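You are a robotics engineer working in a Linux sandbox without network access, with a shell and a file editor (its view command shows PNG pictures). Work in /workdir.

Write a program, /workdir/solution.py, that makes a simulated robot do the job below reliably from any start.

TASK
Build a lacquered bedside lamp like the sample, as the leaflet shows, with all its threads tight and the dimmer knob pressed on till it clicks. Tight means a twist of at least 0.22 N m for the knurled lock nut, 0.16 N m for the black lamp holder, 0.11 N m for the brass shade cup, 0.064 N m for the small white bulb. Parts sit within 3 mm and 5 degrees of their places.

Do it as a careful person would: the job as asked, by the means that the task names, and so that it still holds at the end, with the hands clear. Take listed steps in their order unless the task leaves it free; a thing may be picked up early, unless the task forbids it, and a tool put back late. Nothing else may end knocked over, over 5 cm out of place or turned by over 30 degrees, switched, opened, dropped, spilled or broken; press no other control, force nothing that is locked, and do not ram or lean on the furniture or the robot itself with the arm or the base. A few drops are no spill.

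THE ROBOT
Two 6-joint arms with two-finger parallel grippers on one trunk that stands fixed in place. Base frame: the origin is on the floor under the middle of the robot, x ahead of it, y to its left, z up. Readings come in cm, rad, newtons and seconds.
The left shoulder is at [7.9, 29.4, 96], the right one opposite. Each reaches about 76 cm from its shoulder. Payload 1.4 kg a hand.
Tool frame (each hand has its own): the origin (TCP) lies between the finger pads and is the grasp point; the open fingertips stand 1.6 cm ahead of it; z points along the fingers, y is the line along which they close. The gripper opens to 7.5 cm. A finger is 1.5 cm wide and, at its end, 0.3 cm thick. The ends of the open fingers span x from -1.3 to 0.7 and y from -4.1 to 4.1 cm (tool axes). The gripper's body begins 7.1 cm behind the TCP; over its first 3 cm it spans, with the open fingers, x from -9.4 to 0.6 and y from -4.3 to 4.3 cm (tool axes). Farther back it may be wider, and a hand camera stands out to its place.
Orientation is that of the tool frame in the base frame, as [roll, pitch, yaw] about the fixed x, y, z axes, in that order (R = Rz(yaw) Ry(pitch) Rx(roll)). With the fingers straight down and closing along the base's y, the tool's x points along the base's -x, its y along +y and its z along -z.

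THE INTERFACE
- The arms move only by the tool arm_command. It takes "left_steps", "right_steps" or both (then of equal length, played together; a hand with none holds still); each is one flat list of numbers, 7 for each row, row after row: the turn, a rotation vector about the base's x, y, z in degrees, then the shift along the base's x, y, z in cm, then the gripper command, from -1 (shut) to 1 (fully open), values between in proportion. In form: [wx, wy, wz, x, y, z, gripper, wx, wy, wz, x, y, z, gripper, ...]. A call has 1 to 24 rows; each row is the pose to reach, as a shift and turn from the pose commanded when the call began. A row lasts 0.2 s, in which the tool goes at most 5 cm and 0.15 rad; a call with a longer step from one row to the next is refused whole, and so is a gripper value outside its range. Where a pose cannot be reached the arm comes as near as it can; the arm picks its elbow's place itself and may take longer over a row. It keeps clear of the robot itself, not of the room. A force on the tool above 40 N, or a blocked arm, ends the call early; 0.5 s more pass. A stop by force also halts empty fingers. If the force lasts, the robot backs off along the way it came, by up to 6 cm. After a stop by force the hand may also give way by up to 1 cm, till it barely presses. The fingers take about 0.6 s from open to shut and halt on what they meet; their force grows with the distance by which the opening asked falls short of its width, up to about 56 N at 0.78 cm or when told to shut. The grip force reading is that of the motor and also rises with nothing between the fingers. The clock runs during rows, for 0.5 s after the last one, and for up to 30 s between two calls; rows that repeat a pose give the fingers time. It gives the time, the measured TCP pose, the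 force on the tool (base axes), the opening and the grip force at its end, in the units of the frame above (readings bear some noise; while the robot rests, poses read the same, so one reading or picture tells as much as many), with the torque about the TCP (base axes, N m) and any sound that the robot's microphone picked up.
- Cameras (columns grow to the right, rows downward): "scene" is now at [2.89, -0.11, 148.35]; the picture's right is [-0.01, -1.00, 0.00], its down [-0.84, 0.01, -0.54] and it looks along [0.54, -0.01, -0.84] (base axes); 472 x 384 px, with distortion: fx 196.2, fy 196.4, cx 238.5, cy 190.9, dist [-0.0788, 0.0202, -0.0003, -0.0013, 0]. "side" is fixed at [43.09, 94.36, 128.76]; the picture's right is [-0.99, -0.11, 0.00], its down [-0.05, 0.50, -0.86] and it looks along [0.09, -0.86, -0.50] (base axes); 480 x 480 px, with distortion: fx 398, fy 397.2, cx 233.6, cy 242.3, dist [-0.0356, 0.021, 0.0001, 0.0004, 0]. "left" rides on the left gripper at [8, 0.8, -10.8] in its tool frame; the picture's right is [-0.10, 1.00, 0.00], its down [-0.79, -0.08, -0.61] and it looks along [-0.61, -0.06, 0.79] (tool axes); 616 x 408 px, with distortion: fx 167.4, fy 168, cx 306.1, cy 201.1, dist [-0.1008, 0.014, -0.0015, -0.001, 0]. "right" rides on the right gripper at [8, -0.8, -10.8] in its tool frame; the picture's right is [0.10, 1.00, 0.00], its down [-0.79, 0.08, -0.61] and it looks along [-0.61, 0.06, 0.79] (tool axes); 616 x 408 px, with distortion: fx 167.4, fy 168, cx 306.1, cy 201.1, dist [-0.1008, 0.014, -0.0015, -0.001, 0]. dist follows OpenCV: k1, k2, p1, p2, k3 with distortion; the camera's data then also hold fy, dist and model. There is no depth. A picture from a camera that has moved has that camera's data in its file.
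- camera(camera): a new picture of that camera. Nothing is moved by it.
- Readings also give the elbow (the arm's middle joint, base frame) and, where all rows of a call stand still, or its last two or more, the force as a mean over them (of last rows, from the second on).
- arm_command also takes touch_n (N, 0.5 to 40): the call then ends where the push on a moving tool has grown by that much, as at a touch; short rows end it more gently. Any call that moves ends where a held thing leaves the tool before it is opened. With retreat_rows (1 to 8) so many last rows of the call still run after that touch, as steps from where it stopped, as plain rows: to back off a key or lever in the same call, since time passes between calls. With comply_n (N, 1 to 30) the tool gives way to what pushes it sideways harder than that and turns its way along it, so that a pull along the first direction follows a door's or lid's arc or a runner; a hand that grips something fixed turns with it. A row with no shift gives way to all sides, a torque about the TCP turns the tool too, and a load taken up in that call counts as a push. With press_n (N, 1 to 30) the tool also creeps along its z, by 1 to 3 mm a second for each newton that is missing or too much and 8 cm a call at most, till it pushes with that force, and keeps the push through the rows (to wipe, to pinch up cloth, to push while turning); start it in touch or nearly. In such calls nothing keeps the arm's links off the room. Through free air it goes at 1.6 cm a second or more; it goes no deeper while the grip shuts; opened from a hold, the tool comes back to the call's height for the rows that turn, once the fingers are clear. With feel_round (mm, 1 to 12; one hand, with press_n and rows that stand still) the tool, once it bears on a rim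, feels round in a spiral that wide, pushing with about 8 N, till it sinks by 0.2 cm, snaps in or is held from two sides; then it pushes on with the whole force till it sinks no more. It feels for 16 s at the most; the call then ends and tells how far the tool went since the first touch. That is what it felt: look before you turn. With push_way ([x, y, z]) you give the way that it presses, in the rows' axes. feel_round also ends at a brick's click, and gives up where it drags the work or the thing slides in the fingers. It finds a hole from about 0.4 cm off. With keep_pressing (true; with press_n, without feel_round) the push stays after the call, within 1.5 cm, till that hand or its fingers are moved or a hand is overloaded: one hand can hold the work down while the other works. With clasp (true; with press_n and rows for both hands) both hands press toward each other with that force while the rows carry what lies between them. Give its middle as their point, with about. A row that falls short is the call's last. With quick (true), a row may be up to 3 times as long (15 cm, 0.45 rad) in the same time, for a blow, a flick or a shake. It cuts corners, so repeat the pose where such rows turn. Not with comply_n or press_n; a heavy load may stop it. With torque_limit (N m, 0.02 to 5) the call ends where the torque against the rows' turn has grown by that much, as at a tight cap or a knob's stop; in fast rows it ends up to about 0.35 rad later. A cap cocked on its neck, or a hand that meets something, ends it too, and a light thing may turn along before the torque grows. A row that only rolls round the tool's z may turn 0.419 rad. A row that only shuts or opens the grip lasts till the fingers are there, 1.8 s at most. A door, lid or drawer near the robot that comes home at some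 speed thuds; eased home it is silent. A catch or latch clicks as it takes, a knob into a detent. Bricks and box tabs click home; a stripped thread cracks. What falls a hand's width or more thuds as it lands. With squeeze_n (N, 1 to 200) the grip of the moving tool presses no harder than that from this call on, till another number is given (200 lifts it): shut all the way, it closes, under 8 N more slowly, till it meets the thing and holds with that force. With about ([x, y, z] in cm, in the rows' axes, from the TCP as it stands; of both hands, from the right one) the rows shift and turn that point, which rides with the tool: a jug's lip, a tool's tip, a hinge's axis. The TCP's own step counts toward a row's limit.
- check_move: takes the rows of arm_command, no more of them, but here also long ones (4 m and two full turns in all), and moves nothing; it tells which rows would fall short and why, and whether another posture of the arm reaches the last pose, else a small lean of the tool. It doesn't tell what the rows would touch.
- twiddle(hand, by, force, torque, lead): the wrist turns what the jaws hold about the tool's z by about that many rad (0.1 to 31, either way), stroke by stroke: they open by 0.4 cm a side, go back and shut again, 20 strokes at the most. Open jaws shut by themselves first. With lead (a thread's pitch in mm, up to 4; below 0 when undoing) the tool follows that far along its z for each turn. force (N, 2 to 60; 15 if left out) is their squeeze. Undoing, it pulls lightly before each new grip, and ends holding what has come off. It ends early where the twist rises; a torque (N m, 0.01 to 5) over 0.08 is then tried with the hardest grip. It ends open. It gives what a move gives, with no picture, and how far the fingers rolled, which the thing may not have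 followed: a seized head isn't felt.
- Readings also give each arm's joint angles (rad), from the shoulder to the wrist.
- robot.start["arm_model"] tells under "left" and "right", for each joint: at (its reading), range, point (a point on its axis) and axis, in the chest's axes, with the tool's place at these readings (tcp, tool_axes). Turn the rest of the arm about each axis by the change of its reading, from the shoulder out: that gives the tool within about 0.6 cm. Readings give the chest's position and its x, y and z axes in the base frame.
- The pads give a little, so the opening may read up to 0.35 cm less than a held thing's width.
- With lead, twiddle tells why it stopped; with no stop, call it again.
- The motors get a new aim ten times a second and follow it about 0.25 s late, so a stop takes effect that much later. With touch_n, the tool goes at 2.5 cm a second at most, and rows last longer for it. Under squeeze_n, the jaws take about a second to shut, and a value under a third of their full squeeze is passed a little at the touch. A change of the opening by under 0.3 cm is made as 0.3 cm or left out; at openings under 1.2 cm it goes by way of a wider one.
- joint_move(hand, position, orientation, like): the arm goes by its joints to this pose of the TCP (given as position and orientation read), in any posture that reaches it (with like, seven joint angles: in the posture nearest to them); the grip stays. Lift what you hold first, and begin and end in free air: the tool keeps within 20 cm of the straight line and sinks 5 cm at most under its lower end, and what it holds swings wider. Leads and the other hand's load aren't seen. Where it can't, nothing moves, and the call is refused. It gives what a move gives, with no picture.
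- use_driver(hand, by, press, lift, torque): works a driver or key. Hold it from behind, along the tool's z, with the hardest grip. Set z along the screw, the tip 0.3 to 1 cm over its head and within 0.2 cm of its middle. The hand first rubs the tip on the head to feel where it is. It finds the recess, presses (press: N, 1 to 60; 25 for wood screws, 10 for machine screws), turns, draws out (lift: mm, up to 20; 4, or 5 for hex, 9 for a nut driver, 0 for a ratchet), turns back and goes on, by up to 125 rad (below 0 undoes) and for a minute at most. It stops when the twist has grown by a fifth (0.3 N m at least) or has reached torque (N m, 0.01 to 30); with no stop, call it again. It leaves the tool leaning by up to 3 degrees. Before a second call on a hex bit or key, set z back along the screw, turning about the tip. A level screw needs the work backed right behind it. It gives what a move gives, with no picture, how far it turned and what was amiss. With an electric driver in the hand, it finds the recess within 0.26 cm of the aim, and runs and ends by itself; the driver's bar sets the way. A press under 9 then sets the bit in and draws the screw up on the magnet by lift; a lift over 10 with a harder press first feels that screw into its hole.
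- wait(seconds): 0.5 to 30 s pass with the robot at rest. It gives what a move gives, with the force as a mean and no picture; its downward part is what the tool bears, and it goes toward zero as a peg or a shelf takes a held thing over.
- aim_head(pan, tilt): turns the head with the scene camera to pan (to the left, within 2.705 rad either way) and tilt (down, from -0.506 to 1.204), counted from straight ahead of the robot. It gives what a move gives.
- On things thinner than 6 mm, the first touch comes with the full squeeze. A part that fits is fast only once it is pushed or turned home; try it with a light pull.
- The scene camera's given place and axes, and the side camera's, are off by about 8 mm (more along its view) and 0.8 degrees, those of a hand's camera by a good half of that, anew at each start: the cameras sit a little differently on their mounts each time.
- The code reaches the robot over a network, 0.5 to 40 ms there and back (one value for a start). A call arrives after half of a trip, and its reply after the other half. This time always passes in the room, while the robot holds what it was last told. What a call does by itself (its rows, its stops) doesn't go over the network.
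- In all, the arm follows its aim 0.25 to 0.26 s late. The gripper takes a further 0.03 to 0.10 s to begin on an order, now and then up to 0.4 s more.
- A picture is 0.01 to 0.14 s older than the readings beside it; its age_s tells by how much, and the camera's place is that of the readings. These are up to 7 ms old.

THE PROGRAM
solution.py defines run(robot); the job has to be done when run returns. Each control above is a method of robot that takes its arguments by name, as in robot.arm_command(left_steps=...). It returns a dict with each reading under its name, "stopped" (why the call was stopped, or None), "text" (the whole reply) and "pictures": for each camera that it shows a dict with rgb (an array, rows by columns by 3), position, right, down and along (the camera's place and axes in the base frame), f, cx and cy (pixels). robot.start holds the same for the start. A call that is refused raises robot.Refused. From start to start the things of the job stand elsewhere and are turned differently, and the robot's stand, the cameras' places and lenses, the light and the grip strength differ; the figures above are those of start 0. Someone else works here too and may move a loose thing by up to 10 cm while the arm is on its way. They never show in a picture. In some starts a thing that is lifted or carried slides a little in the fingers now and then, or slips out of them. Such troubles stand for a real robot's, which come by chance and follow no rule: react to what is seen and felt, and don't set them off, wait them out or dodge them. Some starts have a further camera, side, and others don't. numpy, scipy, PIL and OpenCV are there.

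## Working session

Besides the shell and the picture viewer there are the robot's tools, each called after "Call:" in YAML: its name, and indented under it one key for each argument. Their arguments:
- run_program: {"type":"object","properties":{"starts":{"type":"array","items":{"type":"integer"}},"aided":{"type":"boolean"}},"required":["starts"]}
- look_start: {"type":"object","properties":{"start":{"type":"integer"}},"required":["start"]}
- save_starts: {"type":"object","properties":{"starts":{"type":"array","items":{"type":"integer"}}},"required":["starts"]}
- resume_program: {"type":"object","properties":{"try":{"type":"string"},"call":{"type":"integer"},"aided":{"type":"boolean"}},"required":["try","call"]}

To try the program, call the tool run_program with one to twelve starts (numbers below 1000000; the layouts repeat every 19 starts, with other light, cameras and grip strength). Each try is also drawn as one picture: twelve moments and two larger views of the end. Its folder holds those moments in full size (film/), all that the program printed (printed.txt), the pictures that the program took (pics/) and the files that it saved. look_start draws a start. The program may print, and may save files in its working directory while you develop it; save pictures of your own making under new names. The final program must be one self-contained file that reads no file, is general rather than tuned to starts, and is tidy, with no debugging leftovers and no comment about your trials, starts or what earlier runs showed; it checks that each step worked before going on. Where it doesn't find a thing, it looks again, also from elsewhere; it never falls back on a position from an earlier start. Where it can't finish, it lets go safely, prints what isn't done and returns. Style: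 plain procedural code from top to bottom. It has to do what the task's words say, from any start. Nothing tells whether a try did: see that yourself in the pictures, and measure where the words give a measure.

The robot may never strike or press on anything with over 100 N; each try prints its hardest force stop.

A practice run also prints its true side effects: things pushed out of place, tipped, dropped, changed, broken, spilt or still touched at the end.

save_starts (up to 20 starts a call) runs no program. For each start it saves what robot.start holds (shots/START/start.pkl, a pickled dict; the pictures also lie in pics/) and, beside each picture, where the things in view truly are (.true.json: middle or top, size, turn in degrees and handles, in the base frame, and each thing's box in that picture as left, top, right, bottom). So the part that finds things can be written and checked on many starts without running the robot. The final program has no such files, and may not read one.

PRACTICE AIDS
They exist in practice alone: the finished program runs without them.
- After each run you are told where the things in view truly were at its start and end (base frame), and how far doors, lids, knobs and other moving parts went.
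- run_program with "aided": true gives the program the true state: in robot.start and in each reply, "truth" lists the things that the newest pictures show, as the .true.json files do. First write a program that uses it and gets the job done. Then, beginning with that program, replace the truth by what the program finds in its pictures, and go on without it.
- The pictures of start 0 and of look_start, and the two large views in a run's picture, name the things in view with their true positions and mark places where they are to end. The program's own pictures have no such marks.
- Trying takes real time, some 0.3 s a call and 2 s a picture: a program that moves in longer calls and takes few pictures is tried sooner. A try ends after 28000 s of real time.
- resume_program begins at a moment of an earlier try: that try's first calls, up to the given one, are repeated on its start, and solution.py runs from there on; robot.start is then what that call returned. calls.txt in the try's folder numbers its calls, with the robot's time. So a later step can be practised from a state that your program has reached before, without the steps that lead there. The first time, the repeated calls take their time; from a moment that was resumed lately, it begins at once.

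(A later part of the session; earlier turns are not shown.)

```bash
cd /workdir && wc -l src/* && cat src/10_motion.py src/20_belief.py
```

```text
  119 src/10_motion.py
  244 src/20_belief.py
  551 src/30_vision.py
  293 src/40_moves.py
  390 src/50_pick.py
  462 src/60_build.py
 2059 total
import contextlib

import cv2
import numpy as np
from scipy.optimize import linear_sum_assignment
from scipy.spatial.transform import Rotation

# ---------------------------------------------------------------- geometry

UP = np.array([0.0, 0.0, 1.0])


def turn(vector):
    return cv2.Rodrigues(np.asarray(vector, float))[0]


def turn_of(matrix):
    return Rotation.from_matrix(matrix).as_rotvec()


def frame(position=(0, 0, 0), rotation=np.eye(3)):
    result = np.eye(4)
    result[:3, :3], result[:3, 3] = rotation, position
    return result


def turn_about(point, vector):
    rotation = turn(vector)
    return frame(point - rotation @ point, rotation)


def apply(pose, points):
    return np.asarray(points) @ pose[:3, :3].T + pose[:3, 3]


def raised(pose, height):
    return frame(height * UP) @ pose


def level_way(heading):
    return np.array([np.cos(np.radians(heading)), np.sin(np.radians(heading)), 0])


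def heading_of(way):
    return np.degrees(np.arctan2(way[1], way[0]))


def wrapped(angle):
    return (angle + 180) % 360 - 180


def hand_pose(position, tilt, heading):
    """Tool frame with level jaws whose fingers lean from straight down toward the heading."""
    rotation = Rotation.from_euler("ZY", [heading, -tilt], degrees=True).as_matrix()
    return frame(position, rotation @ np.diag([-1.0, 1.0, -1.0]))


# ---------------------------------------------------------------- arm model

HANDS = ("left", "right")
JOINTS = [0, 1, 3, 4, 5, 6]
FRICTION = np.array([0.006, 0.017, 0.016, 0.020, 0.012, 0.012])
GEAR_PLAY = 0.002
ARM = {}
STATE = {}
BELIEF = {}


def chain(hand, q, stand=np.eye(4)):
    """Tool frame, joint axes and points on them for the joint angles q."""
    arm = ARM[hand]
    pose = stand @ arm["chest"]
    axes, points = np.zeros((6, 3)), np.zeros((6, 3))
    for k in range(6):
        axes[k], points[k] = pose[:3, :3] @ arm["axis"][k], apply(pose, arm["point"][k])
        pose = pose @ turn_about(arm["point"][k], arm["axis"][k] * (q[k] - arm["at"][k]))
    return pose @ arm["tool"], axes, points


def solve(hand, goal, q, stand=np.eye(4), offset=0.0, margin=0.0):
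    """Joint angles near q that put the tool at the goal frame, or None."""
    low, high = ARM[hand]["range"].T
    for _ in range(25):
        tool, axes, points = chain(hand, q + offset, stand)
        error = np.r_[goal[:3, 3] - tool[:3, 3], 20 * turn_of(goal[:3, :3] @ tool[:3, :3].T)]
        if np.linalg.norm(error) < 0.002:
            return q
        jacobian = np.c_[np.cross(axes, tool[:3, 3] - points), 20 * axes].T
        step = np.linalg.solve(jacobian.T @ jacobian + 0.2 * np.eye(6), jacobian.T @ error)
        q = np.clip(q + step / max(1, np.abs(step).max() / 0.5), low + margin, high - margin)
    return None


def read(reply):
    """Takes over the readings of a reply."""
    STATE["reply"] = reply
    STATE["heard"] += str(reply.get("heard") or "")
    for hand, arm in ARM.items():
        rotation = Rotation.from_euler("xyz", reply[hand + "_orientation"]).as_matrix()
        coarse = np.array(reply[hand + "_joint angles"])[JOINTS]
        fine = solve(hand, frame(reply[hand + "_position"], rotation), coarse)
        motor = coarse if fine is None else fine
        arm["way"] = np.clip(arm["way"] + (motor - arm["motor"]) / GEAR_PLAY, -1, 1)
        arm["motor"], arm["width"] = motor, reply[hand + "_width"]


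def set_up_arms(robot):
    STATE.update(robot=robot, heard="", busy="left", retries=0, chance=np.random.default_rng(0))
    start = robot.start
    for hand in HANDS:
        model = start["arm_model"][hand]
        at, axis = np.array(model["at"])[JOINTS], np.array(model["axis"])[JOINTS]
        ARM[hand] = dict(
            at=at, axis=axis / np.linalg.norm(axis, axis=1, keepdims=True),
            point=np.array(model["point"])[JOINTS], range=np.array(model["range"])[JOINTS],
            chest=frame(start["chest position"], np.array(start["chest axes"]).T),
            tool=frame(model["tcp"], Rotation.from_matrix(np.array(model["tool_axes"]).T).as_matrix()),
            motor=at, command=at, way=np.zeros(6), grip=1.0, friction=np.array([FRICTION, FRICTION]))
    read(start)


# ---------------------------------------------------------------- what is known of the robot and the things

def value(name):
    return BELIEF["mean"][BELIEF["names"] == name]


def drop_unknown(name):
    keep = BELIEF["names"] != name
    BELIEF.update(names=BELIEF["names"][keep], mean=BELIEF["mean"][keep], cov=BELIEF["cov"][np.ix_(keep, keep)])


def add_unknown(name, sigma, mean=0.0):
    """Adds six numbers that the pictures are to tell, or starts them afresh."""
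    drop_unknown(name)
    cov = np.pad(BELIEF["cov"], (0, 6))
    cov[-6:, -6:] = np.diag((np.asarray(sigma, float) + 1e-4) ** 2)
    BELIEF.update(names=np.r_[BELIEF["names"], [name] * 6], mean=np.r_[BELIEF["mean"], np.zeros(6) + mean], cov=cov)


def loosen(name, sigma):
    """Allows for a change of about sigma in an unknown since it was last seen."""
    chosen = BELIEF["names"] == name
    BELIEF["cov"][chosen, chosen] += np.square(sigma)


def reset_belief():
    STATE.update(postures=0, calibrated=False, clutter=[])
    THINGS.clear()
    BELIEF.update(names=np.array([], str), mean=np.zeros(0), cov=np.zeros((0, 0)))
    add_unknown("scene mount", [0.8, 0.8, 1.2, 0.015, 0.015, 0.015])
    for hand in HANDS:
        ARM[hand]["wobble"] = None
        add_unknown(hand + " offset", [0.02, 0.02, 0.02, 0.04, 0.04, 0.04])
        add_unknown(hand + " play", [0.001] * 6, [-0.002, -0.0005, 0, -0.001, -0.0015, -0.001])
        add_unknown(hand + " sag", [0, 0.001, 0.001, 0.004, 0.004, 0.004], [0, 0.001, 0.001, 0.004, 0.005, 0.005])
        add_unknown(hand + " stand", [0.8, 0.8, 1.0, 0.012, 0.012, 0.005])
        add_unknown(hand + " mount", [0.5, 0.5, 0.5, 0.01, 0.01, 0.01])


def nudged(pose, name):
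    """The pose, shifted and turned about its own origin by the unknown of that name."""
    six = value(name)
    return frame(pose[:3, 3] + six[:3], turn(six[3:]) @ pose[:3, :3])


def twists(name, point, axes=np.eye(3)):
    """How space moves for a small change of each unknown, if the named one shifts and turns it at the point."""
    result = np.zeros((6, len(BELIEF["mean"])))
    result[:, BELIEF["names"] == name] = np.block([[axes, np.cross(point, axes.T).T], [0 * axes, axes]])
    return result


def stand_of(hand):
    shoulder = frame(apply(ARM[hand]["chest"], ARM[hand]["point"][0]))
    return nudged(shoulder, hand + " stand") @ np.linalg.inv(shoulder)


def error_terms(hand, q, way):
    """The weights with which the unknowns of an arm add to its joint readings."""
    tool, axes, points = chain(hand, q)
    load = np.zeros(6)
    for mass, place, joints in ((1.4, points[1:3].mean(0), 2), (1.0, points[2:4].mean(0), 3),
                                (0.9, points[4], 4), (0.8, apply(tool, [0, 0, -9]), 6)):
        load[:joints] -= 0.098 * mass * (np.cross(place - points, UP) * axes).sum(1)[:joints]
    return {hand + " offset": np.ones(6), hand + " play": way, hand + " sag": load}


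def joint_error(terms):
    return sum(value(name) * weight for name, weight in terms.items())


def posture(hand):
    """All that tells where an arm is now. Each new posture has a small error of its own, its wobble."""
    arm = ARM[hand]
    if arm["wobble"] is None or np.abs(arm["motor"] - arm["wobble at"]).max() > 0.1:
        STATE["postures"] += 1
        arm["wobble"], arm["wobble at"] = f"wobble {STATE['postures']}", arm["motor"]
        add_unknown(arm["wobble"], [0.001, 0.0007, 0.0007, 0.0012, 0.0015, 0.0012])
    terms = {**error_terms(hand, arm["motor"], arm["way"]), arm["wobble"]: np.ones(6)}
    return dict(motor=arm["motor"], width=arm["width"], terms=terms)


def forget_wobbles():
    for name in set(BELIEF["names"]) - {arm["wobble"] for arm in ARM.values()}:
        if name.startswith("wobble"):
            drop_unknown(name)


def true_tool(hand, state):
    """The true tool frame in that posture, and how the unknowns move it."""
    tool, axes, points = chain(hand, state["motor"] + joint_error(state["terms"]), stand_of(hand))
    motion = twists(hand + " stand", points[0])
    for name, weight in state["terms"].items():
        motion[:, BELIEF["names"] == name] = np.c_[np.cross(points, axes), axes].T * weight
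    return tool, motion


def tool_now(hand):
    return true_tool(hand, posture(hand))[0]


def reach(hand, goal, seed, margin=0.04):
    """The motor angles near the seed that truly put the tool at the goal frame, or None."""
    for _ in range(2):
        if seed is not None:
            seed = solve(hand, goal, seed, stand_of(hand), joint_error(error_terms(hand, seed, 0)), margin)
    return seed


# ---------------------------------------------------------------- the parts

TABLE = 74.0
# Colour and outline of each kind of thing: convex pieces, each as (radius, height) pairs about the thing's axis.
KINDS = {
    "cone": ("red", [[(2.93, 0), (2.88, 0.7), (2.33, 1.24), (1.39, 1.79)]]),
    "disc": ("yellow", [[(2.39, 0), (2.41, 0.8)]]),
    "spacer": ("yellow", [[(1.29, 0), (1.28, 0.72)]]),
    "vase": ("black", [[(1.64, 0), (2.76, 0.67), (2.76, 1.77), (1.36, 3.16)]]),
    "neck": ("green", [[(1.85, 0), (1.86, 0.72), (1.57, 1.07), (0.99, 1.37)]]),
    "nut": ("yellow", [[(1.5, 0), (1.5, 0.8)]]),
    "holder": ("black", [[(1.55, 0), (1.6, 1.15)], [(1.2, 1.15), (1.16, 3.3)]]),
    "cup": ("yellow", [[(2.84, 0), (2.82, 1.32)]]),
    "bulb": ("white", [[(0.7, 1.5), (1.2, 2.5), (1.33, 3.4), (1.3, 4.4), (1.0, 5.2), (0.5, 5.6)], [(0.58, 0), (0.58, 1.5)]]),
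    "shade": ("yellow", [[(2.51, 0), (2.56, 7.7)]]),
    "knob": ("yellow", [[(1.03, 0), (0.98, 1.1)]]),
    "pin": ("grey", [[(0.3, 0), (0.3, 0.65)]]),
    "crown": ("black", [[(2.82, 0.7), (2.89, 1.38), (2.37, 1.73), (1.42, 2.08)], [(2.2, 0), (2.2, 0.7)]]),
    "base": ("red", [[(6.68, 0), (6.76, 1.67), (6.09, 2.28), (4.5, 2.51)], [(0.5, 2.6), (0.5, 19.5)]]),
    "sample": ("red", [[(6.68, 0), (6.76, 1.67), (6.09, 2.28), (4.5, 2.51)], [(2.9, 2.6), (2.9, 31.0)]]),
}
KINDS.update({colour + " bead": (colour, [[(1.29, 0), (1.82, 0.21), (2.06, 0.82), (2.04, 1.17), (1.81, 1.45), (1.01, 1.77)]])
              for colour in ("red", "green", "blue")})
EITHER_WAY_UP = ("disc", "spacer", "red bead", "green bead", "blue bead", "nut", "cup", "shade", "knob")
# The parts in the order of building. Their levels, like all heights on the lamp, are counted from the foot of its base.
PARTS = [("cone", 2.5), ("disc", 4.3), ("green bead", 5.2), ("spacer", 7.0), ("vase", 7.8), ("spacer", 11.0), ("red bead", 11.8),
         ("disc", 13.6), ("blue bead", 14.5), ("neck", 16.3), ("nut", 17.7), ("holder", 18.75), ("cup", 20.0), ("bulb", 20.8),
         ("shade", 20.4), ("crown", 27.5), ("knob", 2.6)]
ROD_TOP, HOLDER_TOP = 19.5, 22.2
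THINGS = []
CIRCLE = np.array([[np.cos(a), np.sin(a), 0] for a in np.linspace(0, 2 * np.pi, 48, endpoint=False)])
# One finger with the jaws shut, and the gripper's body, wrist and camera, as corners in the tool frame.
FINGER = np.array([[0.7, 0, 1.6], [0.7, 0.3, 1.6], [-0.5, 0, 1.6], [-0.5, 0.3, 1.6],
                   [0.7, 0, -5], [0.7, 2.4, -5], [-5.5, 0, -4], [-5.5, 2.4, -4]])
BODY = [np.array([[x, y, z] for x, z in profile for y in (-half_width, half_width)]) for half_width, profile in (
    (4.6, [(0.8, -5), (-7, -5), (-9.4, -6.8), (-9.4, -10.1), (0.8, -10.1)]),
    (3.2, [(-1.2, -10), (-7.6, -10), (-7.6, -19), (-1.2, -19)]),
    (2.3, [(8.8, -10.4), (10.0, -12.1), (8.2, -13.5), (7.0, -11.6)]))]


def clouds(kind):
    return [np.vstack([CIRCLE * radius + UP * height for radius, height in piece]) for piece in KINDS[kind][1]]


def fingers(width):
    return [(FINGER + [0, width / 2, 0]) * [1, side, 1] for side in (1, -1)]


def lying_bulb(middle, heading):
    """The frame of the bulb as it lies on the table with the middle of its glass there and its cap toward the heading."""
    return frame([*middle[:2], TABLE + 1.3], turn(heading * UP) @ turn([0, -np.pi / 2, 0])) @ frame([0, 0, -3.6])


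def upside_down(kind, pose):
    return pose @ frame(height_of(kind) * UP, turn([0, np.pi, 0]))


def put(thing, pose, sigma, on="table"):
    """Starts the estimate of a thing's pose afresh: on the table, on the lamp's base or in a hand, in the frame of that."""
    thing.update(anchor=pose, on=on)
    add_unknown(thing["name"], sigma)


def lose(thing):
    thing.update(anchor=None, on="table")
    drop_unknown(thing["name"])


def pose_of(thing):
    return nudged(thing["anchor"], thing["name"])


def first(kind):
    return next((thing for thing in THINGS if thing["kind"] == kind), None)


def placed_things():
    return [thing for thing in THINGS if (first("base") if thing["on"] == "base" else thing)["anchor"] is not None]


def held_thing(hand):
    return next((thing for thing in THINGS if thing["on"] == hand), None)


def radius_of(kind):
    return max(radius for piece in KINDS[kind][1] for radius, _ in piece)


def height_of(kind):
    return max(height for piece in KINDS[kind][1] for _, height in piece)


def points_of(thing, pose):
    return apply(pose, np.vstack(clouds(thing["kind"])))


def carrier_of(thing, tools=None):
    """The frame of what a thing is on, now or with the tools as given, and how the unknowns move it."""
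    if thing["on"] in HANDS:
        return tools[thing["on"]] if tools else true_tool(thing["on"], posture(thing["on"]))
    return room_pose(first("base")) if thing["on"] == "base" else (np.eye(4), 0)


def room_pose(thing, tools=None):
    """A thing's frame in the room, and how the unknowns move it."""
    carrier, motion = carrier_of(thing, tools)
    pose = carrier @ pose_of(thing)
    return pose, motion + twists(thing["name"], pose[:3, 3], carrier[:3, :3])


def on_lamp(height, offset=0):
    """A point at a height over the foot of the lamp's base, on its axis or offset from that."""
    return apply(room_pose(first("base"))[0], height * UP + offset)


def off_axis(pose):
    return np.linalg.norm((pose[:3, 3] - on_lamp(0))[:2])


def obstacles(leave_out=()):
    """Everything that stands on the table, as upright cylinders: x, y, radius, and the heights of top and bottom."""
    result = list(STATE["clutter"])
    for thing in placed_things():
        if thing["on"] not in HANDS and thing["name"] not in leave_out:
            for cloud in clouds(thing["kind"]):
                points = apply(room_pose(thing)[0], cloud)
                middle = points[:, :2].mean(0)
                result.append([*middle, np.linalg.norm(points[:, :2] - middle, axis=1).max(), points[:, 2].max(), TABLE])
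    return np.array(result).reshape(-1, 5)


def room_around(point, cylinders):
    return (np.linalg.norm(point[:2] - cylinders[:, :2], axis=1) - cylinders[:, 2]).min(initial=99)
```

```bash
cd /workdir && cat src/40_moves.py src/50_pick.py
```

```text
# ---------------------------------------------------------------- moving the arms

class Trouble(Exception):
    """A step has not gone as it should."""


def send(hand, commands, **options):
    """Plays a list of motor commands."""
    arm = ARM[hand]
    rows, last = [], arm["command"]
    for q in commands:
        before, after = chain(hand, last)[0], chain(hand, q)[0]
        count = int(max(np.linalg.norm(after[:3, 3] - before[:3, 3]) / 4.6,
                        np.linalg.norm(turn_of(after[:3, :3] @ before[:3, :3].T)) / 0.14)) + 1
        rows += list(np.linspace(last, q, count + 1)[1:])
        last = q
    for batch in np.array_split(rows, (len(rows) + 23) // 24):
        origin, steps = chain(hand, arm["command"])[0], []
        for q in batch:
            pose = chain(hand, q)[0]
            steps += [*np.degrees(turn_of(pose[:3, :3] @ origin[:3, :3].T)), *(pose[:3, 3] - origin[:3, 3]), arm["grip"]]
        try:
            reply = STATE["robot"].arm_command(**{hand + "_steps": [float(number) for number in steps]}, **options)
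        except STATE["robot"].Refused as refusal:
            raise Trouble(f"a move was refused: {refusal}") from refusal
        read(reply)
        arm["command"] = batch[-1]
        if reply["stopped"] or "out of reach" in reply["text"]:
            for each in HANDS if reply["stopped"] else [hand]:
                hold_still(each)
            raise Trouble(reply["stopped"] or f"the {hand} arm fell short of its place")


def hold_still(hand):
    """After a call that ended early: sees to it that the commanded pose is the one that the arm is in."""
    arm, reply = ARM[hand], STATE["reply"]
    arm["command"], arm["adrift"] = arm["motor"], True
    with contextlib.suppress(STATE["robot"].Refused):
        read(STATE["robot"].joint_move(hand=hand, position=list(reply[hand + "_position"]),
                                       orientation=list(reply[hand + "_orientation"]), like=list(reply[hand + "_joint angles"])))
        arm["adrift"] = False


def lead(hand, step):
    """By how much the commands have to lead the joints for them to move that way against their friction."""
    forward, backward = ARM[hand]["friction"]
    return np.where(step > 0, forward, -backward)


def follow(hand, path, rest=1, **options):
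    """Sets the jaws as they are wanted, then takes the arm along a list of motor angles."""
    arm = ARM[hand]
    last, commands = arm["motor"], [arm["command"]]
    for q in path:
        moving = np.abs(q - last) > 0.0008
        commands.append(np.where(moving, q + lead(hand, q - last), commands[-1]))
        last = np.where(moving, q, last)
    send(hand, commands + commands[-1:] * rest, **options)


def eased(count):
    return (1 - np.cos(np.arange(1, count + 1) * np.pi / count)) / 2


def row_count(before, after, pace):
    distance, angle = np.linalg.norm(after[:3, 3] - before[:3, 3]), np.linalg.norm(turn_of(after[:3, :3] @ before[:3, :3].T))
    return int(max(distance / 2.8, angle / 0.08) / pace) + 3


def sweep(hand, a, b):
    """A smooth path from one posture to another."""
    count = max(row_count(chain(hand, a)[0], chain(hand, b)[0], 1.0), int(np.abs(b - a).max() / 0.08) + 3)
    return a + eased(count)[:, None] * (b - a)


def trace(hand, poses, **options):
    """Takes the tool through a list of frames."""
    path = [ARM[hand]["motor"]]
    for pose in poses:
        path.append(reach(hand, pose, path[-1], 0.025))
        if path[-1] is None:
            raise Trouble(f"the {hand} arm cannot reach along its way")
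    follow(hand, path[1:], **options)


def glide(hand, goal, pace=0.5):
    """Takes the tool to a frame along a straight line."""
    start = tool_now(hand)
    shift, twist = goal[:3, 3] - start[:3, 3], turn_of(goal[:3, :3] @ start[:3, :3].T)
    trace(hand, [frame(start[:3, 3] + share * shift, turn(share * twist) @ start[:3, :3])
                 for share in eased(row_count(start, goal, pace))])


def back_off(hand):
    glide(hand, tool_now(hand) @ frame([0, 0, -6]))


def relax(hand):
    """Commands the posture that the arm is in, so that friction holds it and it does not creep."""
    send(hand, [ARM[hand]["motor"]])


def settle(hand, point, goal, across, upright, tries=14):
    """Brings a point that rides with the tool near enough to the goal, with as few joints as will do.

    Joints jump when they break loose, so for a small step a joint backs off and comes again. Friction holds the others."""
    arm, scale = ARM[hand], 1 / np.array([across, across, upright])
    for _ in range(tries):
        place = apply(tool_now(hand), point)
        error = (goal - place) * scale
        log("    settle", goal - place, (arm["command"] - arm["motor"]) * 1000, level=2)  #D
        if max(np.hypot(*error[:2]), abs(error[2])) < 1:
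            return True
        _, axes, points = chain(hand, arm["motor"])
        levers = np.cross(axes, place - points) * scale
        for joints in ([3], [4], [3, 4], [1], [1, 3], [1, 4], [1, 3, 4]):
            step = np.zeros(6)
            step[joints] = np.linalg.lstsq(levers[joints].T, error, rcond=None)[0]
            if np.linalg.norm(error - step @ levers) < 0.7:
                break
        moving, small = step != 0, (step != 0) & (np.abs(step) < 0.5 * FRICTION)
        way, target = np.where(small, 1, np.sign(step)), arm["motor"] + step
        command = target + moving * lead(hand, way)
        back = np.where(small, target + 1.9 * lead(hand, -way), arm["motor"])
        send(hand, [back, back] * int(small.any()) + [(back + 3 * command) / 4, command, command])
        lag = np.clip(way * (command - arm["motor"]), 0.5 * FRICTION, 1.8 * FRICTION)
        for k in joints:
            arm["friction"][int(way[k] < 0), k] += 0.3 * (lag[k] - arm["friction"][int(way[k] < 0), k])
    return False


def sink(hand, depth):
    """Lowers the tool by the shoulder alone, which bears only lightly on whatever is in the way."""
    arm = ARM[hand]
    tool, axes, points = chain(hand, arm["motor"])
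    step = -depth / np.cross(axes[1], tool[:3, 3] - points[1])[2] * np.eye(6)[1]
    command = arm["motor"] + lead(hand, step) * np.eye(6)[1]
    send(hand, [command + share * step for share in (0, 0.4, 0.8, 1, 1)])


def wiggle(hand):
    """Circles the wrist's commands, so that a thing that bears lightly on a rim slides about on it."""
    arm = ARM[hand]
    middle = arm["command"] + [0, 0, 0, 0.012, 0, 0]
    circle = [middle + min(1, 0.4 + angle / 8) * np.array([0, 0, 0, 0.04 * np.sin(angle), 0.03 * np.cos(angle), 0])
              for angle in np.arange(0, 13, np.pi / 3)]
    send(hand, circle + [arm["command"]])


def grip_for(width):
    return float(np.clip(width / 3.75 - 1, -1, 1))


def set_jaws(hand, width, **options):
    """Opens or shuts the fingers to a width."""
    arm = ARM[hand]
    if np.abs(arm["command"] - arm["motor"]).max() > 0.005:
        relax(hand)
    arm["grip"] = grip_for(width)
    send(hand, [arm["command"]] * 2, **options)


# ---------------------------------------------------------------- keeping clear

def spread(corners, count):
    """Points along all lines between the corners."""
    a, b = np.triu_indices(len(corners), 1)
    return np.vstack([corners, *np.linspace(corners[a], corners[b], count + 2)[1:-1]])


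def hand_points(hand, width):
    """Points all over a hand and what it holds, in the tool frame."""
    pieces = [spread(piece, 4) for piece in fingers(width)] + [spread(piece, 2) for piece in BODY]
    for thing in placed_things():
        if thing["on"] == hand:
            pieces += [apply(pose_of(thing), cloud[::4]) for cloud in clouds(thing["kind"])]
    return np.vstack(pieces)


def arm_cylinders(hand, q):
    """Upright cylinders that hold an arm in this posture."""
    tool, _, joints = chain(hand, q + value(hand + " offset"), stand_of(hand))
    places = np.vstack([apply(tool, [[0, 0, 0], [-2, 0, -4], [-4.5, 0, -8], [8.9, 0, -12]]), joints[4:], np.linspace(joints[1], joints[3], 8),
                        np.linspace(joints[2], joints[3], 5)])
    radii = np.r_[4, 5, 5.5, 2.5, np.full(len(places) - 4, 5.0)]
    return np.c_[places[:, :2], radii, places[:, 2] + radii, places[:, 2] - radii]


def other(hand):
    return HANDS[hand == "left"]


def clearance(hand, q, points, cylinders, floor=TABLE):
    """How far an arm in this posture keeps from the cylinders, the table and the robot's own body."""
    tool, _, joints = chain(hand, q + value(hand + " offset"), stand_of(hand))
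    spine = np.vstack([np.linspace(joints[k], joints[k + 1], count) for k, count in ((2, 8), (3, 3), (4, 3))])
    places = np.vstack([apply(tool, points), spine])
    thickness = np.r_[np.zeros(len(points)), np.full(len(spine), 4.5)]
    beside = np.hypot(places[:, :1] - cylinders[:, 0], places[:, 1:2] - cylinders[:, 1]) - cylinders[:, 2]
    beyond = np.maximum(places[:, 2:] - cylinders[:, 3], cylinders[:, 4] - places[:, 2:])
    gaps = np.minimum(np.maximum(beside, beyond).min(1, initial=99), places[:, 2] - floor)
    offsets = places[:len(points)] - joints[0]
    from_shoulder = np.maximum(np.hypot(*offsets.T[:2]) - 15, offsets[:, 2] - 5)
    from_trunk = (places[:len(points), ::2] - [17.5, 88]).max(1)
    return min((gaps - thickness).min(), from_shoulder.min(), from_trunk.min())


def find_way(hand, goal, room):
    """Postures from the present one to the goal with a clear way between them, or None."""
    arm, cylinders = ARM[hand], np.vstack([obstacles(), arm_cylinders(other(hand), ARM[other(hand)]["motor"])])
    start, points = arm["motor"], hand_points(hand, max(arm["width"], 3.75 * (arm["grip"] + 1)))
    ends = [(chain(hand, q)[0][:3, 3], clearance(hand, q, points, cylinders) - 0.3) for q in (start, goal)]

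    def is_open(a, b):
        for q in np.linspace(a, b, int(np.abs(b - a).max() / 0.035) + 3)[1:-1]:
            place = chain(hand, q)[0][:3, 3]
            if clearance(hand, q, points, cylinders) < min(room, *(gap + 0.2 * np.linalg.norm(place - end) for end, gap in ends)):
                return False
        return True

    if is_open(start, goal):
        return [start, goal]
    chance, (low, high) = STATE["chance"], arm["range"].T
    scatter = chance.uniform(0.1, 0.7, (600, 1)) * chance.normal(size=(600, 6)) * [0.5, 1, 1, 0.7, 0.3, 0.1]
    vias = np.clip(start + chance.uniform(size=(600, 1)) * (goal - start) + scatter, low + [0.1, 0.1, 0.5, 0.1, 0.5, 0.1], high - 0.1)
    for via in sorted(vias, key=lambda q: np.linalg.norm(q - start) + np.linalg.norm(q - goal)):
        x, _, z = chain(hand, via)[0][:3, 3]
        if x > 20 and z < 125 and clearance(hand, via, points, cylinders) > room and is_open(via, goal) and is_open(start, via):
            log("    via", chain(hand, via)[0][:3, 3], level=2)  #D
            return [start, via, goal]
    return None


def arms_gap(hand, goal):
    return clearance(hand, goal, hand_points(hand, 7.5), arm_cylinders(other(hand), ARM[other(hand)]["motor"]), 0)


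def travel(hand, goal, room=3.0):
    """Takes an arm to a posture along a clear way; for the working arm the other one makes room."""
    if goal is None:
        raise Trouble(f"the {hand} arm cannot reach its place")
    way = find_way(hand, goal, room) if arms_gap(hand, goal) > 1 else None
    if way is None and hand == STATE["busy"]:
        park(other(hand))
    if way is None and arms_gap(hand, goal) > 1:
        way = find_way(hand, goal, room) or find_way(hand, goal, 1.0)
    if way is None:
        raise Trouble(f"the {hand} arm finds no clear way")
    follow(hand, [q for a, b in zip(way, way[1:]) for q in sweep(hand, a, b)])
    if ARM[hand].get("adrift"):
        hold_still(hand)


def shoulder_bearing(hand, point):
    """The heading from an arm's shoulder to a point, in degrees."""
    return heading_of(point - apply(ARM[hand]["chest"], ARM[hand]["point"][0]))


def hand_heading(hand):
    return wrapped(heading_of(tool_now(hand)[:3, 1]) - 90)


def side_of(hand):
    return 1 if hand == "left" else -1


def within_reach(hand, goal):
    return np.linalg.norm(apply(goal, [-4, 0, -13]) - apply(ARM[hand]["chest"], ARM[hand]["point"][1])) < 63


def posture_for(hand, goal):
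    """Motor angles for a tool frame with the elbow up, or None."""
    return reach(hand, goal, np.array([-np.radians(shoulder_bearing(hand, goal[:3, 3])), 0.9, 1.3, 0.5, 1.57, 0]))


def side_pose(hand, x, y, z, tilt, heading):
    """A tool frame as given for the left hand, mirrored for the right one."""
    return hand_pose([x, y * side_of(hand), z], tilt, heading * side_of(hand))


def parking_posture(hand):
    return posture_for(hand, side_pose(hand, 22, 42, 99, 10, -15))


def is_parked(hand):
    return np.abs(parking_posture(hand) - ARM[hand]["motor"]).max() < 0.15


def park(hand):
    if not is_parked(hand):
        travel(hand, parking_posture(hand))


# ---------------------------------------------------------------- looking

# Places of the left hand from which the table is looked over: x, y, z, tilt and heading.
VIEWS = [(36, 40, 97, 5, 5), (46, 36, 97, 20, -15), (46, 20, 98, 40, 15), (42, 9, 97, 20, -10), (33, 14, 97, 0, -45),
         (46, 28, 99, 45, -40), (22, 42, 99, 10, -15)]
# By how much a thing may have moved unseen: on the table, between the fingers, and as it was let go on the lamp.
SHIFT, SLIDE, TOPPLE = [1.0, 1.0, 0, 0, 0, 0], [0.4, 0, 0.4, 0, 0.15, 0], [0.3, 0.3, 0.3, 0.1, 0.1, 0]


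def whim(size):
    """Nothing at the first try; later something by chance, so that a step is not tried twice in just the same way."""
    return np.multiply(size, STATE["chance"].uniform(-1, 1, np.shape(size))) * (STATE["retries"] > 0)


def photograph(camera):
    return develop(STATE["robot"].camera(camera=camera)["pictures"][camera], camera)


def look(cameras, suspects=(), spans=(4, 2.5, 1.5)):
    """Takes pictures and fits the belief to them. The suspects are things that may have moved, each with by how much."""
    forget_wobbles()
    pictures = [photograph(camera) for camera in cameras]
    before = dict(BELIEF)
    adjust(pictures, spans)
    for thing, sigma in suspects:
        pose = follow_up(pictures, thing, sigma)
        if pose is not None:
            BELIEF.update(before)
            put(thing, pose, 0.3 * np.array(sigma), thing["on"])
            before = dict(BELIEF)
            adjust(pictures, spans)
    keep_pictures(pictures)  #D
    return pictures


def is_clear(hand, goal, room):
    return goal is not None and clearance(hand, goal, hand_points(hand, 7.5), obstacles()) > room


def survey():
    """Looks over the whole table with all cameras."""
    for hand in HANDS:
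        park(hand)
    forget_wobbles()
    pictures = [photograph("scene")]
    for hand in HANDS:
        STATE["busy"], ARM[hand]["grip"] = hand, 1.0
        for view in VIEWS:
            goal = posture_for(hand, side_pose(hand, *(view + whim([3, 3, 0, 5, 10]))))
            if is_clear(hand, goal, 2.5):
                travel(hand, goal)
                pictures.append(photograph(hand))
< truncated lines 348-390 >
..."retries"] else 0.45) - body_height(tool)))


def body_height(tool):
    return apply(tool, np.vstack(BODY))[:, 2].min() - TABLE


def drawn_up(tool, height):
    """A frame that is higher, and a little drawn back to spare the arm's reach."""
    return frame(height * (UP - 0.25 * tool[:3, 2] * [1, 1, 0])) @ tool


def hover_pose(thing, tool):
    return drawn_up(tool, points_of(thing, room_pose(thing)[0])[:, 2].max() - waist_of(thing)[2] + 3)


def held_frame(thing, tool):
    """A thing's frame in the tool's, once the jaws have shut on it and brought it square between them."""
    held, waist = np.linalg.inv(tool) @ room_pose(thing)[0], GRIPS[thing["kind"]][1] * UP
    middle, axis = apply(held, waist) * [1, 0, 1], held[:3, 2] * [1, 0, 1]
    axis /= np.linalg.norm(axis)
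    held = frame(middle, np.c_[np.cross([0, 1, 0], axis), [0, 1, 0], axis]) @ frame(-waist)
    return upside_down(thing["kind"], held) if thing["kind"] in EITHER_WAY_UP and axis.sum() > 0 else held


def lean_of(held):
    """The tilt of the tool at which a thing, held in that frame of the tool's, is upright."""
    return np.degrees(np.arctan2(-held[0, 2], -held[2, 2]))


def upright_pose(held, foot, heading):
    """The tool frame that holds a thing upright with its foot there."""
    rotation = hand_pose([0, 0, 0], lean_of(held), heading)[:3, :3]
    rotation = turn(np.cross(rotation @ held[:3, 2], UP)) @ rotation
    return frame(foot - rotation @ held[:3, 3], rotation)


def lamp_top():
    """The height of all that is built so far."""
    return max([ROD_TOP] + [pose_of(thing)[2, 3] + height_of(thing["kind"]) for thing in THINGS if thing["on"] == "base"])


def approach_pose(hand, thing, held):
    """The tool frame in which a held thing is upright a little over where it goes on."""
    if thing["kind"] == "knob":
        inward = heading_of(on_lamp(0) - pin_top())
        return upright_pose(held, pin_top() + 1.5 * UP, np.clip(shoulder_bearing(hand, pin_top()), inward - 30, inward + 30))
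    return upright_pose(held, on_lamp(lamp_top() + 2), shoulder_bearing(hand, on_lamp(0)))


def pin_top():
    return apply(room_pose(first("pin"))[0], height_of("pin") * UP)


def grip_options(thing):
    """The ways in which a hand may take a thing: a first cost, the lean that it gives, and hand, tilt, heading and opening."""
    kind, waist, axis, options = thing["kind"], waist_of(thing), room_pose(thing)[0][:3, 2], []
    for hand in HANDS:
        bearing = shoulder_bearing(hand, waist)
        bias = 0.3 * (hand != STATE["busy"]) + max(0, -bearing * side_of(hand) - 50) / 10 + whim(0.5)
        swings = np.arange(-96, 97, 12) if abs(axis[2]) > 0.9 else np.arange(-180, 180, 12)
        for heading in [*(bearing + swings), heading_of(axis), heading_of(-axis)]:
            skew, pitch = abs(axis @ level_way(heading + 90)), np.degrees(np.arctan2(axis @ level_way(heading), axis[2]))
            cost = bias + abs(wrapped(heading - bearing)) / 40 + 4 * skew + 8 * skew ** 2 + whim(0.4)
            width = GRIPS[kind][0] + 4 * skew ** 2
            for tilt in [*range(-42, 42, 4), *range(42, 56, 2), *range(56, 61)] if skew < 0.2 or kind == "bulb" else ():
                lean = (tilt + pitch + 45) % 180 - 45 if kind in EITHER_WAY_UP else wrapped(tilt + pitch)
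                options += [(cost + extra, lean, (hand, tilt, heading, min(width + slack, 7.5))) for extra, slack in ((0, 1.8), (0.8, 1.0))]
    return options


def strain(q):
    """What it costs that an arm is nearly stretched out in this posture; endless if there is none."""
    return np.inf if q is None else 5 * max(0, 0.8 - q[2])


def grip_cost(thing, cylinders, hand, tilt, heading, opening):
    """What it costs that an arm is stretched or close to other things in this grip; endless where it cannot be."""
    tool = grip_pose(thing, tilt, heading)
    deep_enough = apply(tool, FINGER)[:, 2].min() < waist_of(thing)[2] - 0.1
    low = posture_for(hand, tool) if deep_enough and within_reach(hand, tool) else None
    if low is None:
        return np.inf
    gap = min(body_height(tool), clearance(hand, low, hand_points(hand, opening), cylinders, 0))
    if gap < -0.1 - 0.05 * STATE["retries"]:
        return np.inf
    return 4 * max(0, 1.2 - gap) + 30 * max(0, 0.3 - gap) + strain(reach(hand, hover_pose(thing, tool), low))


def cheapest(options, further_cost, limit):
    """The option that costs least, though under the limit, once its further cost is added; or None."""
    best = None
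    for cost, option in sorted(options, key=lambda each: each[0]):
        if cost >= limit:
            break
        cost += further_cost(*option)
        if cost < limit:
            limit, best = cost, option
    STATE["cost"] = limit  #D
    return best


def plan_grip(thing):
    """The grip with which a thing can best be put on straight away, or None."""
    (least, best), cylinders = LEANS[thing["kind"]], obstacles([thing["name"]])

    def further_cost(hand, tilt, heading, opening):
        cost = grip_cost(thing, cylinders, hand, tilt, heading, opening)
        if cost < np.inf:
            tool = approach_pose(hand, thing, held_frame(thing, grip_pose(thing, tilt, heading)))
            turned = turn_about(on_lamp(0), -np.radians(FLAT) * UP) @ tool if thing["kind"] in THREADS else tool
            cost += max(strain(posture_for(hand, tool)), strain(posture_for(hand, turned)))
            cost += abs(wrapped(heading_of(tool[:3, 1]) - 90 - shoulder_bearing(hand, tool[:3, 3]))) / 15
        return cost

    return cheapest([(cost + abs(lean - best) / 10, grip) for cost, lean, grip in grip_options(thing) if least < lean < 96],
                    further_cost, 5)


def free_spots(thing, hand):
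    """Places on the table with room around them and handy for that hand, the best first."""
    cylinders, shoulder = obstacles([thing["name"]]), apply(ARM[hand]["chest"], ARM[hand]["point"][0])
    spots = np.array([[x, y, TABLE] for x in range(36, 55, 3) for y in range(-42, 43, 3)])
    gaps = np.array([room_around(spot, cylinders) for spot in spots])
    costs = np.abs(np.linalg.norm((spots - shoulder)[:, :2], axis=1) - 39) / 4 - np.minimum(gaps, 9) + whim(np.ones(len(spots)))
    return [spots[k] for k in np.argsort(costs) if gaps[k] > radius_of(thing["kind"]) + 2][:8]


def setting_pose(thing, held, spot, tilt, heading):
    """The tool frame in which a held thing is over a spot and it or the hand all but touches the table."""
    tool = hand_pose(spot, tilt, heading)
    lowest = min(points_of(thing, tool @ held)[:, 2].min(), apply(tool, FINGER)[:, 2].min())
    shift = (spot - apply(tool @ held, GRIPS[thing["kind"]][1] * UP)) * [1, 1, 0]
    return frame(shift + max(TABLE + 0.1 - lowest, 0.7 - body_height(tool)) * UP) @ tool


def resting_tilt(thing, lean):
    """The tilt of the tool at which a thing held with this lean would rest on the table: upright, or on its side for the bulb."""
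    return lean - 90 * np.sign(lean) * (thing["kind"] == "bulb")


def plan_setting(thing, hand, held):
    """The tool frame in which a hand can best set a held thing down, so that it is handy next time; or None."""
    lean, cylinders, options = lean_of(held), obstacles([thing["name"]]), []
    level, points, spots = resting_tilt(thing, lean), hand_points(hand, GRIPS[thing["kind"]][0] + 1.4), free_spots(thing, hand)
    for tilt in {np.clip(level, -64, 80), *range(-64, 81, 8)}:
        drop = points_of(thing, setting_pose(thing, held, TABLE * UP, tilt, 0) @ held)[:, 2].min() - TABLE
        for rank, spot in enumerate(spots):
            for swing in range(-120, 121, 30):
                awkward = abs(wrapped(swing + 180 * (lean < 0))) / 30 if thing["kind"] == "bulb" else abs(swing) / 60
                options.append((abs(level - tilt) / 8 + drop + awkward + rank / 8, (spot, tilt, shoulder_bearing(hand, spot) + swing)))

    def further_cost(*setting):
        tool = setting_pose(thing, held, *setting)
        low = posture_for(hand, tool) if within_reach(hand, tool) else None
        return strain(reach(hand, drawn_up(tool, 4), low)) if low is not None and clearance(hand, low, points, cylinders, 0) > 1 else np.inf

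    setting = cheapest(options, further_cost, 20)
    log("  setting", thing["name"], hand, "lean", lean, setting, STATE["cost"])  #D
    return setting and setting_pose(thing, held, *setting)


def plan_shift(thing, leave_out=()):
    """The grip with which a thing can best be taken and set down elsewhere, or None."""
    cylinders, options = obstacles([thing["name"], *leave_out]), []
    for cost, lean, grip in grip_options(thing):
        level = resting_tilt(thing, lean)
        handy = abs(level) / 20 + 2 * (lean < 0) if thing["kind"] == "bulb" else abs(level - np.clip(level, -40, 52)) / 4
        options.append((cost + handy + abs(grip[1] - 20) / 100, grip))
    return cheapest(options, lambda *grip: grip_cost(thing, cylinders, *grip), 40)


# ---------------------------------------------------------------- picking up and setting down

def come_down(hand, goal):
    """Brings the tool from just above onto a point, along the shoulder's arc."""
    tool, axes, points = chain(hand, ARM[hand]["motor"])
    arc = np.cross(axes[1], tool[:3, 3] - points[1])
    settle(hand, np.zeros(3), goal + 0.7 * arc / arc[2], 0.2, 0.3)
    settle(hand, np.zeros(3), goal, 0.17, 0.15)


def check_place(hand, thing):
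    """Looks at a thing from close by, to see that it is still there and just where."""
    if (thing["kind"], thing["on"]) == ("bulb", "table"):
        near = waist_of(thing)
        lose(thing)
        pose = find_bulb(look([hand], spans=(7, 4, 2.5, 1.5)), near)
        log("  bulb", STATE["bulb score"], near, pose is not None and (apply(pose, 3.6 * UP), heading_of(pose[:3, 2])))  #D
        if pose is None:
            raise Trouble("the bulb is not where it was")
        put(thing, pose, [0] * 6)
        return
    loosen(thing["name"], [0.1, 0.1, 0, 0, 0, 0])
    picture, = look([hand], [(thing, SHIFT)], (7, 4, 2.5, 1.5))
    pose = room_pose(thing)[0]
    fit = fit_outline([picture], thing["kind"], pose, np.zeros((6, 6)), (1.5,))[0]
    hidden = covered(outlines(picture, thing["kind"], pose)[0][1], [line for _, line in picture["known"]], 2.0).mean()
    log("  hover", picture["match"].get(thing["name"]), fit, hidden, value(thing["name"])[:2], shows_colour([picture], thing["kind"], pose))  #D
    if hidden < 0.6 and fit < 0.15:
        lose(thing)
        raise Trouble(f"the {thing['kind']} is not where it was")


def grips(hand, thing):
    """Whether the shut fingers have the thing between them. The lying bulb may also be taken by its ends."""
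    spare = 3.5 if thing["kind"] == "bulb" and thing["on"] != "base" else 0.5
    return -0.4 < ARM[hand]["width"] - GRIPS[thing["kind"]][0] < spare


def take_hold(hand, thing, squeeze):
    set_jaws(hand, 0, squeeze_n=squeeze)
    if not grips(hand, thing):
        log("  width", ARM[hand]["width"], level=0)  #D
        lose(thing)
        raise Trouble(f"the fingers did not shut on the {thing['kind']}")


def lift(hand, thing):
    """Lifts the held thing straight up, off the table or clear of the lamp."""
    pose, tool = room_pose(thing)[0], tool_now(hand)
    glide(hand, raised(tool, max(on_lamp(lamp_top() + 1.5)[2] - pose[2, 3], 0.5)) if off_axis(pose) < 2 else drawn_up(tool, 4))


def pick(thing, hand, tilt, heading, opening):
    """Takes a thing and lifts it. Tells whether it did; not if the thing is found to lie otherwise than thought."""
    pose = room_pose(thing)[0]
    STATE["busy"], ARM[hand]["grip"] = hand, grip_for(opening)
    log("  pick", thing["name"], hand, tilt, heading - shoulder_bearing(hand, pose[:3, 3]), opening, STATE["cost"], pose[:3, 3], pose[:3, 2])  #D
    travel(hand, posture_for(hand, hover_pose(thing, grip_pose(thing, tilt, heading))))
    check_place(hand, thing)
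    change = np.linalg.inv(pose) @ room_pose(thing)[0]
    if change[2, 2] < 0.93 or np.linalg.norm(apply(change, GRIPS[thing["kind"]][1] * UP) - GRIPS[thing["kind"]][1] * UP) > 2:
        return False
    glide(hand, drawn_up(grip_pose(thing, tilt, heading), 0.7))
    look([hand], [(thing, SHIFT)] * (thing["kind"] != "bulb"))
    log("  low", DEV["last"]["match"].get(thing["name"]), value(thing["name"])[:2])  #D
    come_down(hand, grip_pose(thing, tilt, heading)[:3, 3])
    take_hold(hand, thing, 25 if thing["kind"] in ("bulb", "shade") else 40)
    sigma = [0.1, 0.05, 0.1, 0.005, 0.01, 0.005] if abs(pose[2, 2]) > 0.99 else [0.2, 0.15, 0.2, 0.04, 0.03, 0.04]
    put(thing, held_frame(thing, tool_now(hand)), sigma, hand)
    log("  gripped", ARM[hand]["width"], STATE["reply"][hand + "_gripper_force"], pose_of(thing)[:3, 3], pose_of(thing)[:3, 2])  #D
    lift(hand, thing)
    look([hand])
    log("  lifted", DEV["last"]["match"].get(thing["name"]), ARM[hand]["width"], value(thing["name"]))  #D
    return True


def set_down(hand, thing):
    """Sets a held thing down on a free spot of the table. One that is let go aslant has to be looked for again."""
    tool = plan_setting(thing, hand, pose_of(thing))
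    if tool is None:
        raise Trouble(f"there is no place to set the {thing['kind']} down")
    travel(hand, posture_for(hand, drawn_up(tool, 4)))
    glide(hand, raised(tool, 0.7))
    come_down(hand, tool[:3, 3])
    pose, waist = room_pose(thing)[0], waist_of(thing)
    set_jaws(hand, ARM[hand]["width"] + 1.4)
    if thing["kind"] == "bulb":
        put(thing, lying_bulb(waist, np.radians(heading_of(-pose[:3, 2]))), [0] * 6)
    elif pose[2, 2] > 0.95 and pose[2, 3] < TABLE + 1.5:
        put(thing, frame([*pose[:2, 3], TABLE]), [0.2, 0.2, 0, 0, 0, 0])
    else:
        lose(thing)
    glide(hand, drawn_up(tool_now(hand), 4))


def in_the_way(thing):
    """The neighbour that keeps the hands from a thing, and the grip with which it can be shifted."""
    loose = [each for each in placed_things() if each["level"] and each["on"] == "table" and each is not thing]
    for neighbour in sorted(loose, key=lambda each: np.linalg.norm(waist_of(each) - waist_of(thing)))[:4]:
        grip = plan_shift(thing, [neighbour["name"]]) and plan_shift(neighbour)
        if grip:
            return neighbour, grip
    raise Trouble(f"no hand can take the {thing['kind']}")


def fetch(thing):
    """Gets a thing into a hand that can put it on, by way of a handier place on the table if need be. Gives that hand."""
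    for _ in range(7):
        if thing["anchor"] is None:
            raise Trouble(f"the {thing['kind']} is not to be seen")
        grip = plan_grip(thing)
        if grip:
            if pick(thing, *grip):
                return grip[0]
            continue
        grip = plan_shift(thing)
        shifted, grip = (thing, grip) if grip else in_the_way(thing)
        if pick(shifted, *grip):
            set_down(grip[0], shifted)
            if shifted["anchor"] is None:
                survey()
    raise Trouble(f"no hand gets a good hold of the {thing['kind']}")
```

```bash
cd /workdir && sed -n 280,293p src/40_moves.py; sed -n 1,45p src/50_pick.py
```

```text
    return hand_pose([x, y * side_of(hand), z], tilt, heading * side_of(hand))


def parking_posture(hand):
    return posture_for(hand, side_pose(hand, 22, 42, 99, 10, -15))


def is_parked(hand):
    return np.abs(parking_posture(hand) - ARM[hand]["motor"]).max() < 0.15


def park(hand):
    if not is_parked(hand):
        travel(hand, parking_posture(hand))


# ---------------------------------------------------------------- looking

# Places of the left hand from which the table is looked over: x, y, z, tilt and heading.
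VIEWS = [(36, 40, 97, 5, 5), (46, 36, 97, 20, -15), (46, 20, 98, 40, 15), (42, 9, 97, 20, -10), (33, 14, 97, 0, -45),
         (46, 28, 99, 45, -40), (22, 42, 99, 10, -15)]
# By how much a thing may have moved unseen: on the table, between the fingers, and as it was let go on the lamp.
SHIFT, SLIDE, TOPPLE = [1.0, 1.0, 0, 0, 0, 0], [0.4, 0, 0.4, 0, 0.15, 0], [0.3, 0.3, 0.3, 0.1, 0.1, 0]


def whim(size):
    """Nothing at the first try; later something by chance, so that a step is not tried twice in just the same way."""
    return np.multiply(size, STATE["chance"].uniform(-1, 1, np.shape(size))) * (STATE["retries"] > 0)


def photograph(camera):
    return develop(STATE["robot"].camera(camera=camera)["pictures"][camera], camera)


def look(cameras, suspects=(), spans=(4, 2.5, 1.5)):
    """Takes pictures and fits the belief to them. The suspects are things that may have moved, each with by how much."""
    forget_wobbles()
    pictures = [photograph(camera) for camera in cameras]
    before = dict(BELIEF)
    adjust(pictures, spans)
    for thing, sigma in suspects:
        pose = follow_up(pictures, thing, sigma)
        if pose is not None:
            BELIEF.update(before)
            put(thing, pose, 0.3 * np.array(sigma), thing["on"])
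            before = dict(BELIEF)
            adjust(pictures, spans)
    keep_pictures(pictures)  #D
    return pictures


def is_clear(hand, goal, room):
    return goal is not None and clearance(hand, goal, hand_points(hand, 7.5), obstacles()) > room


def survey():
    """Looks over the whole table with all cameras."""
    for hand in HANDS:
        park(hand)
```

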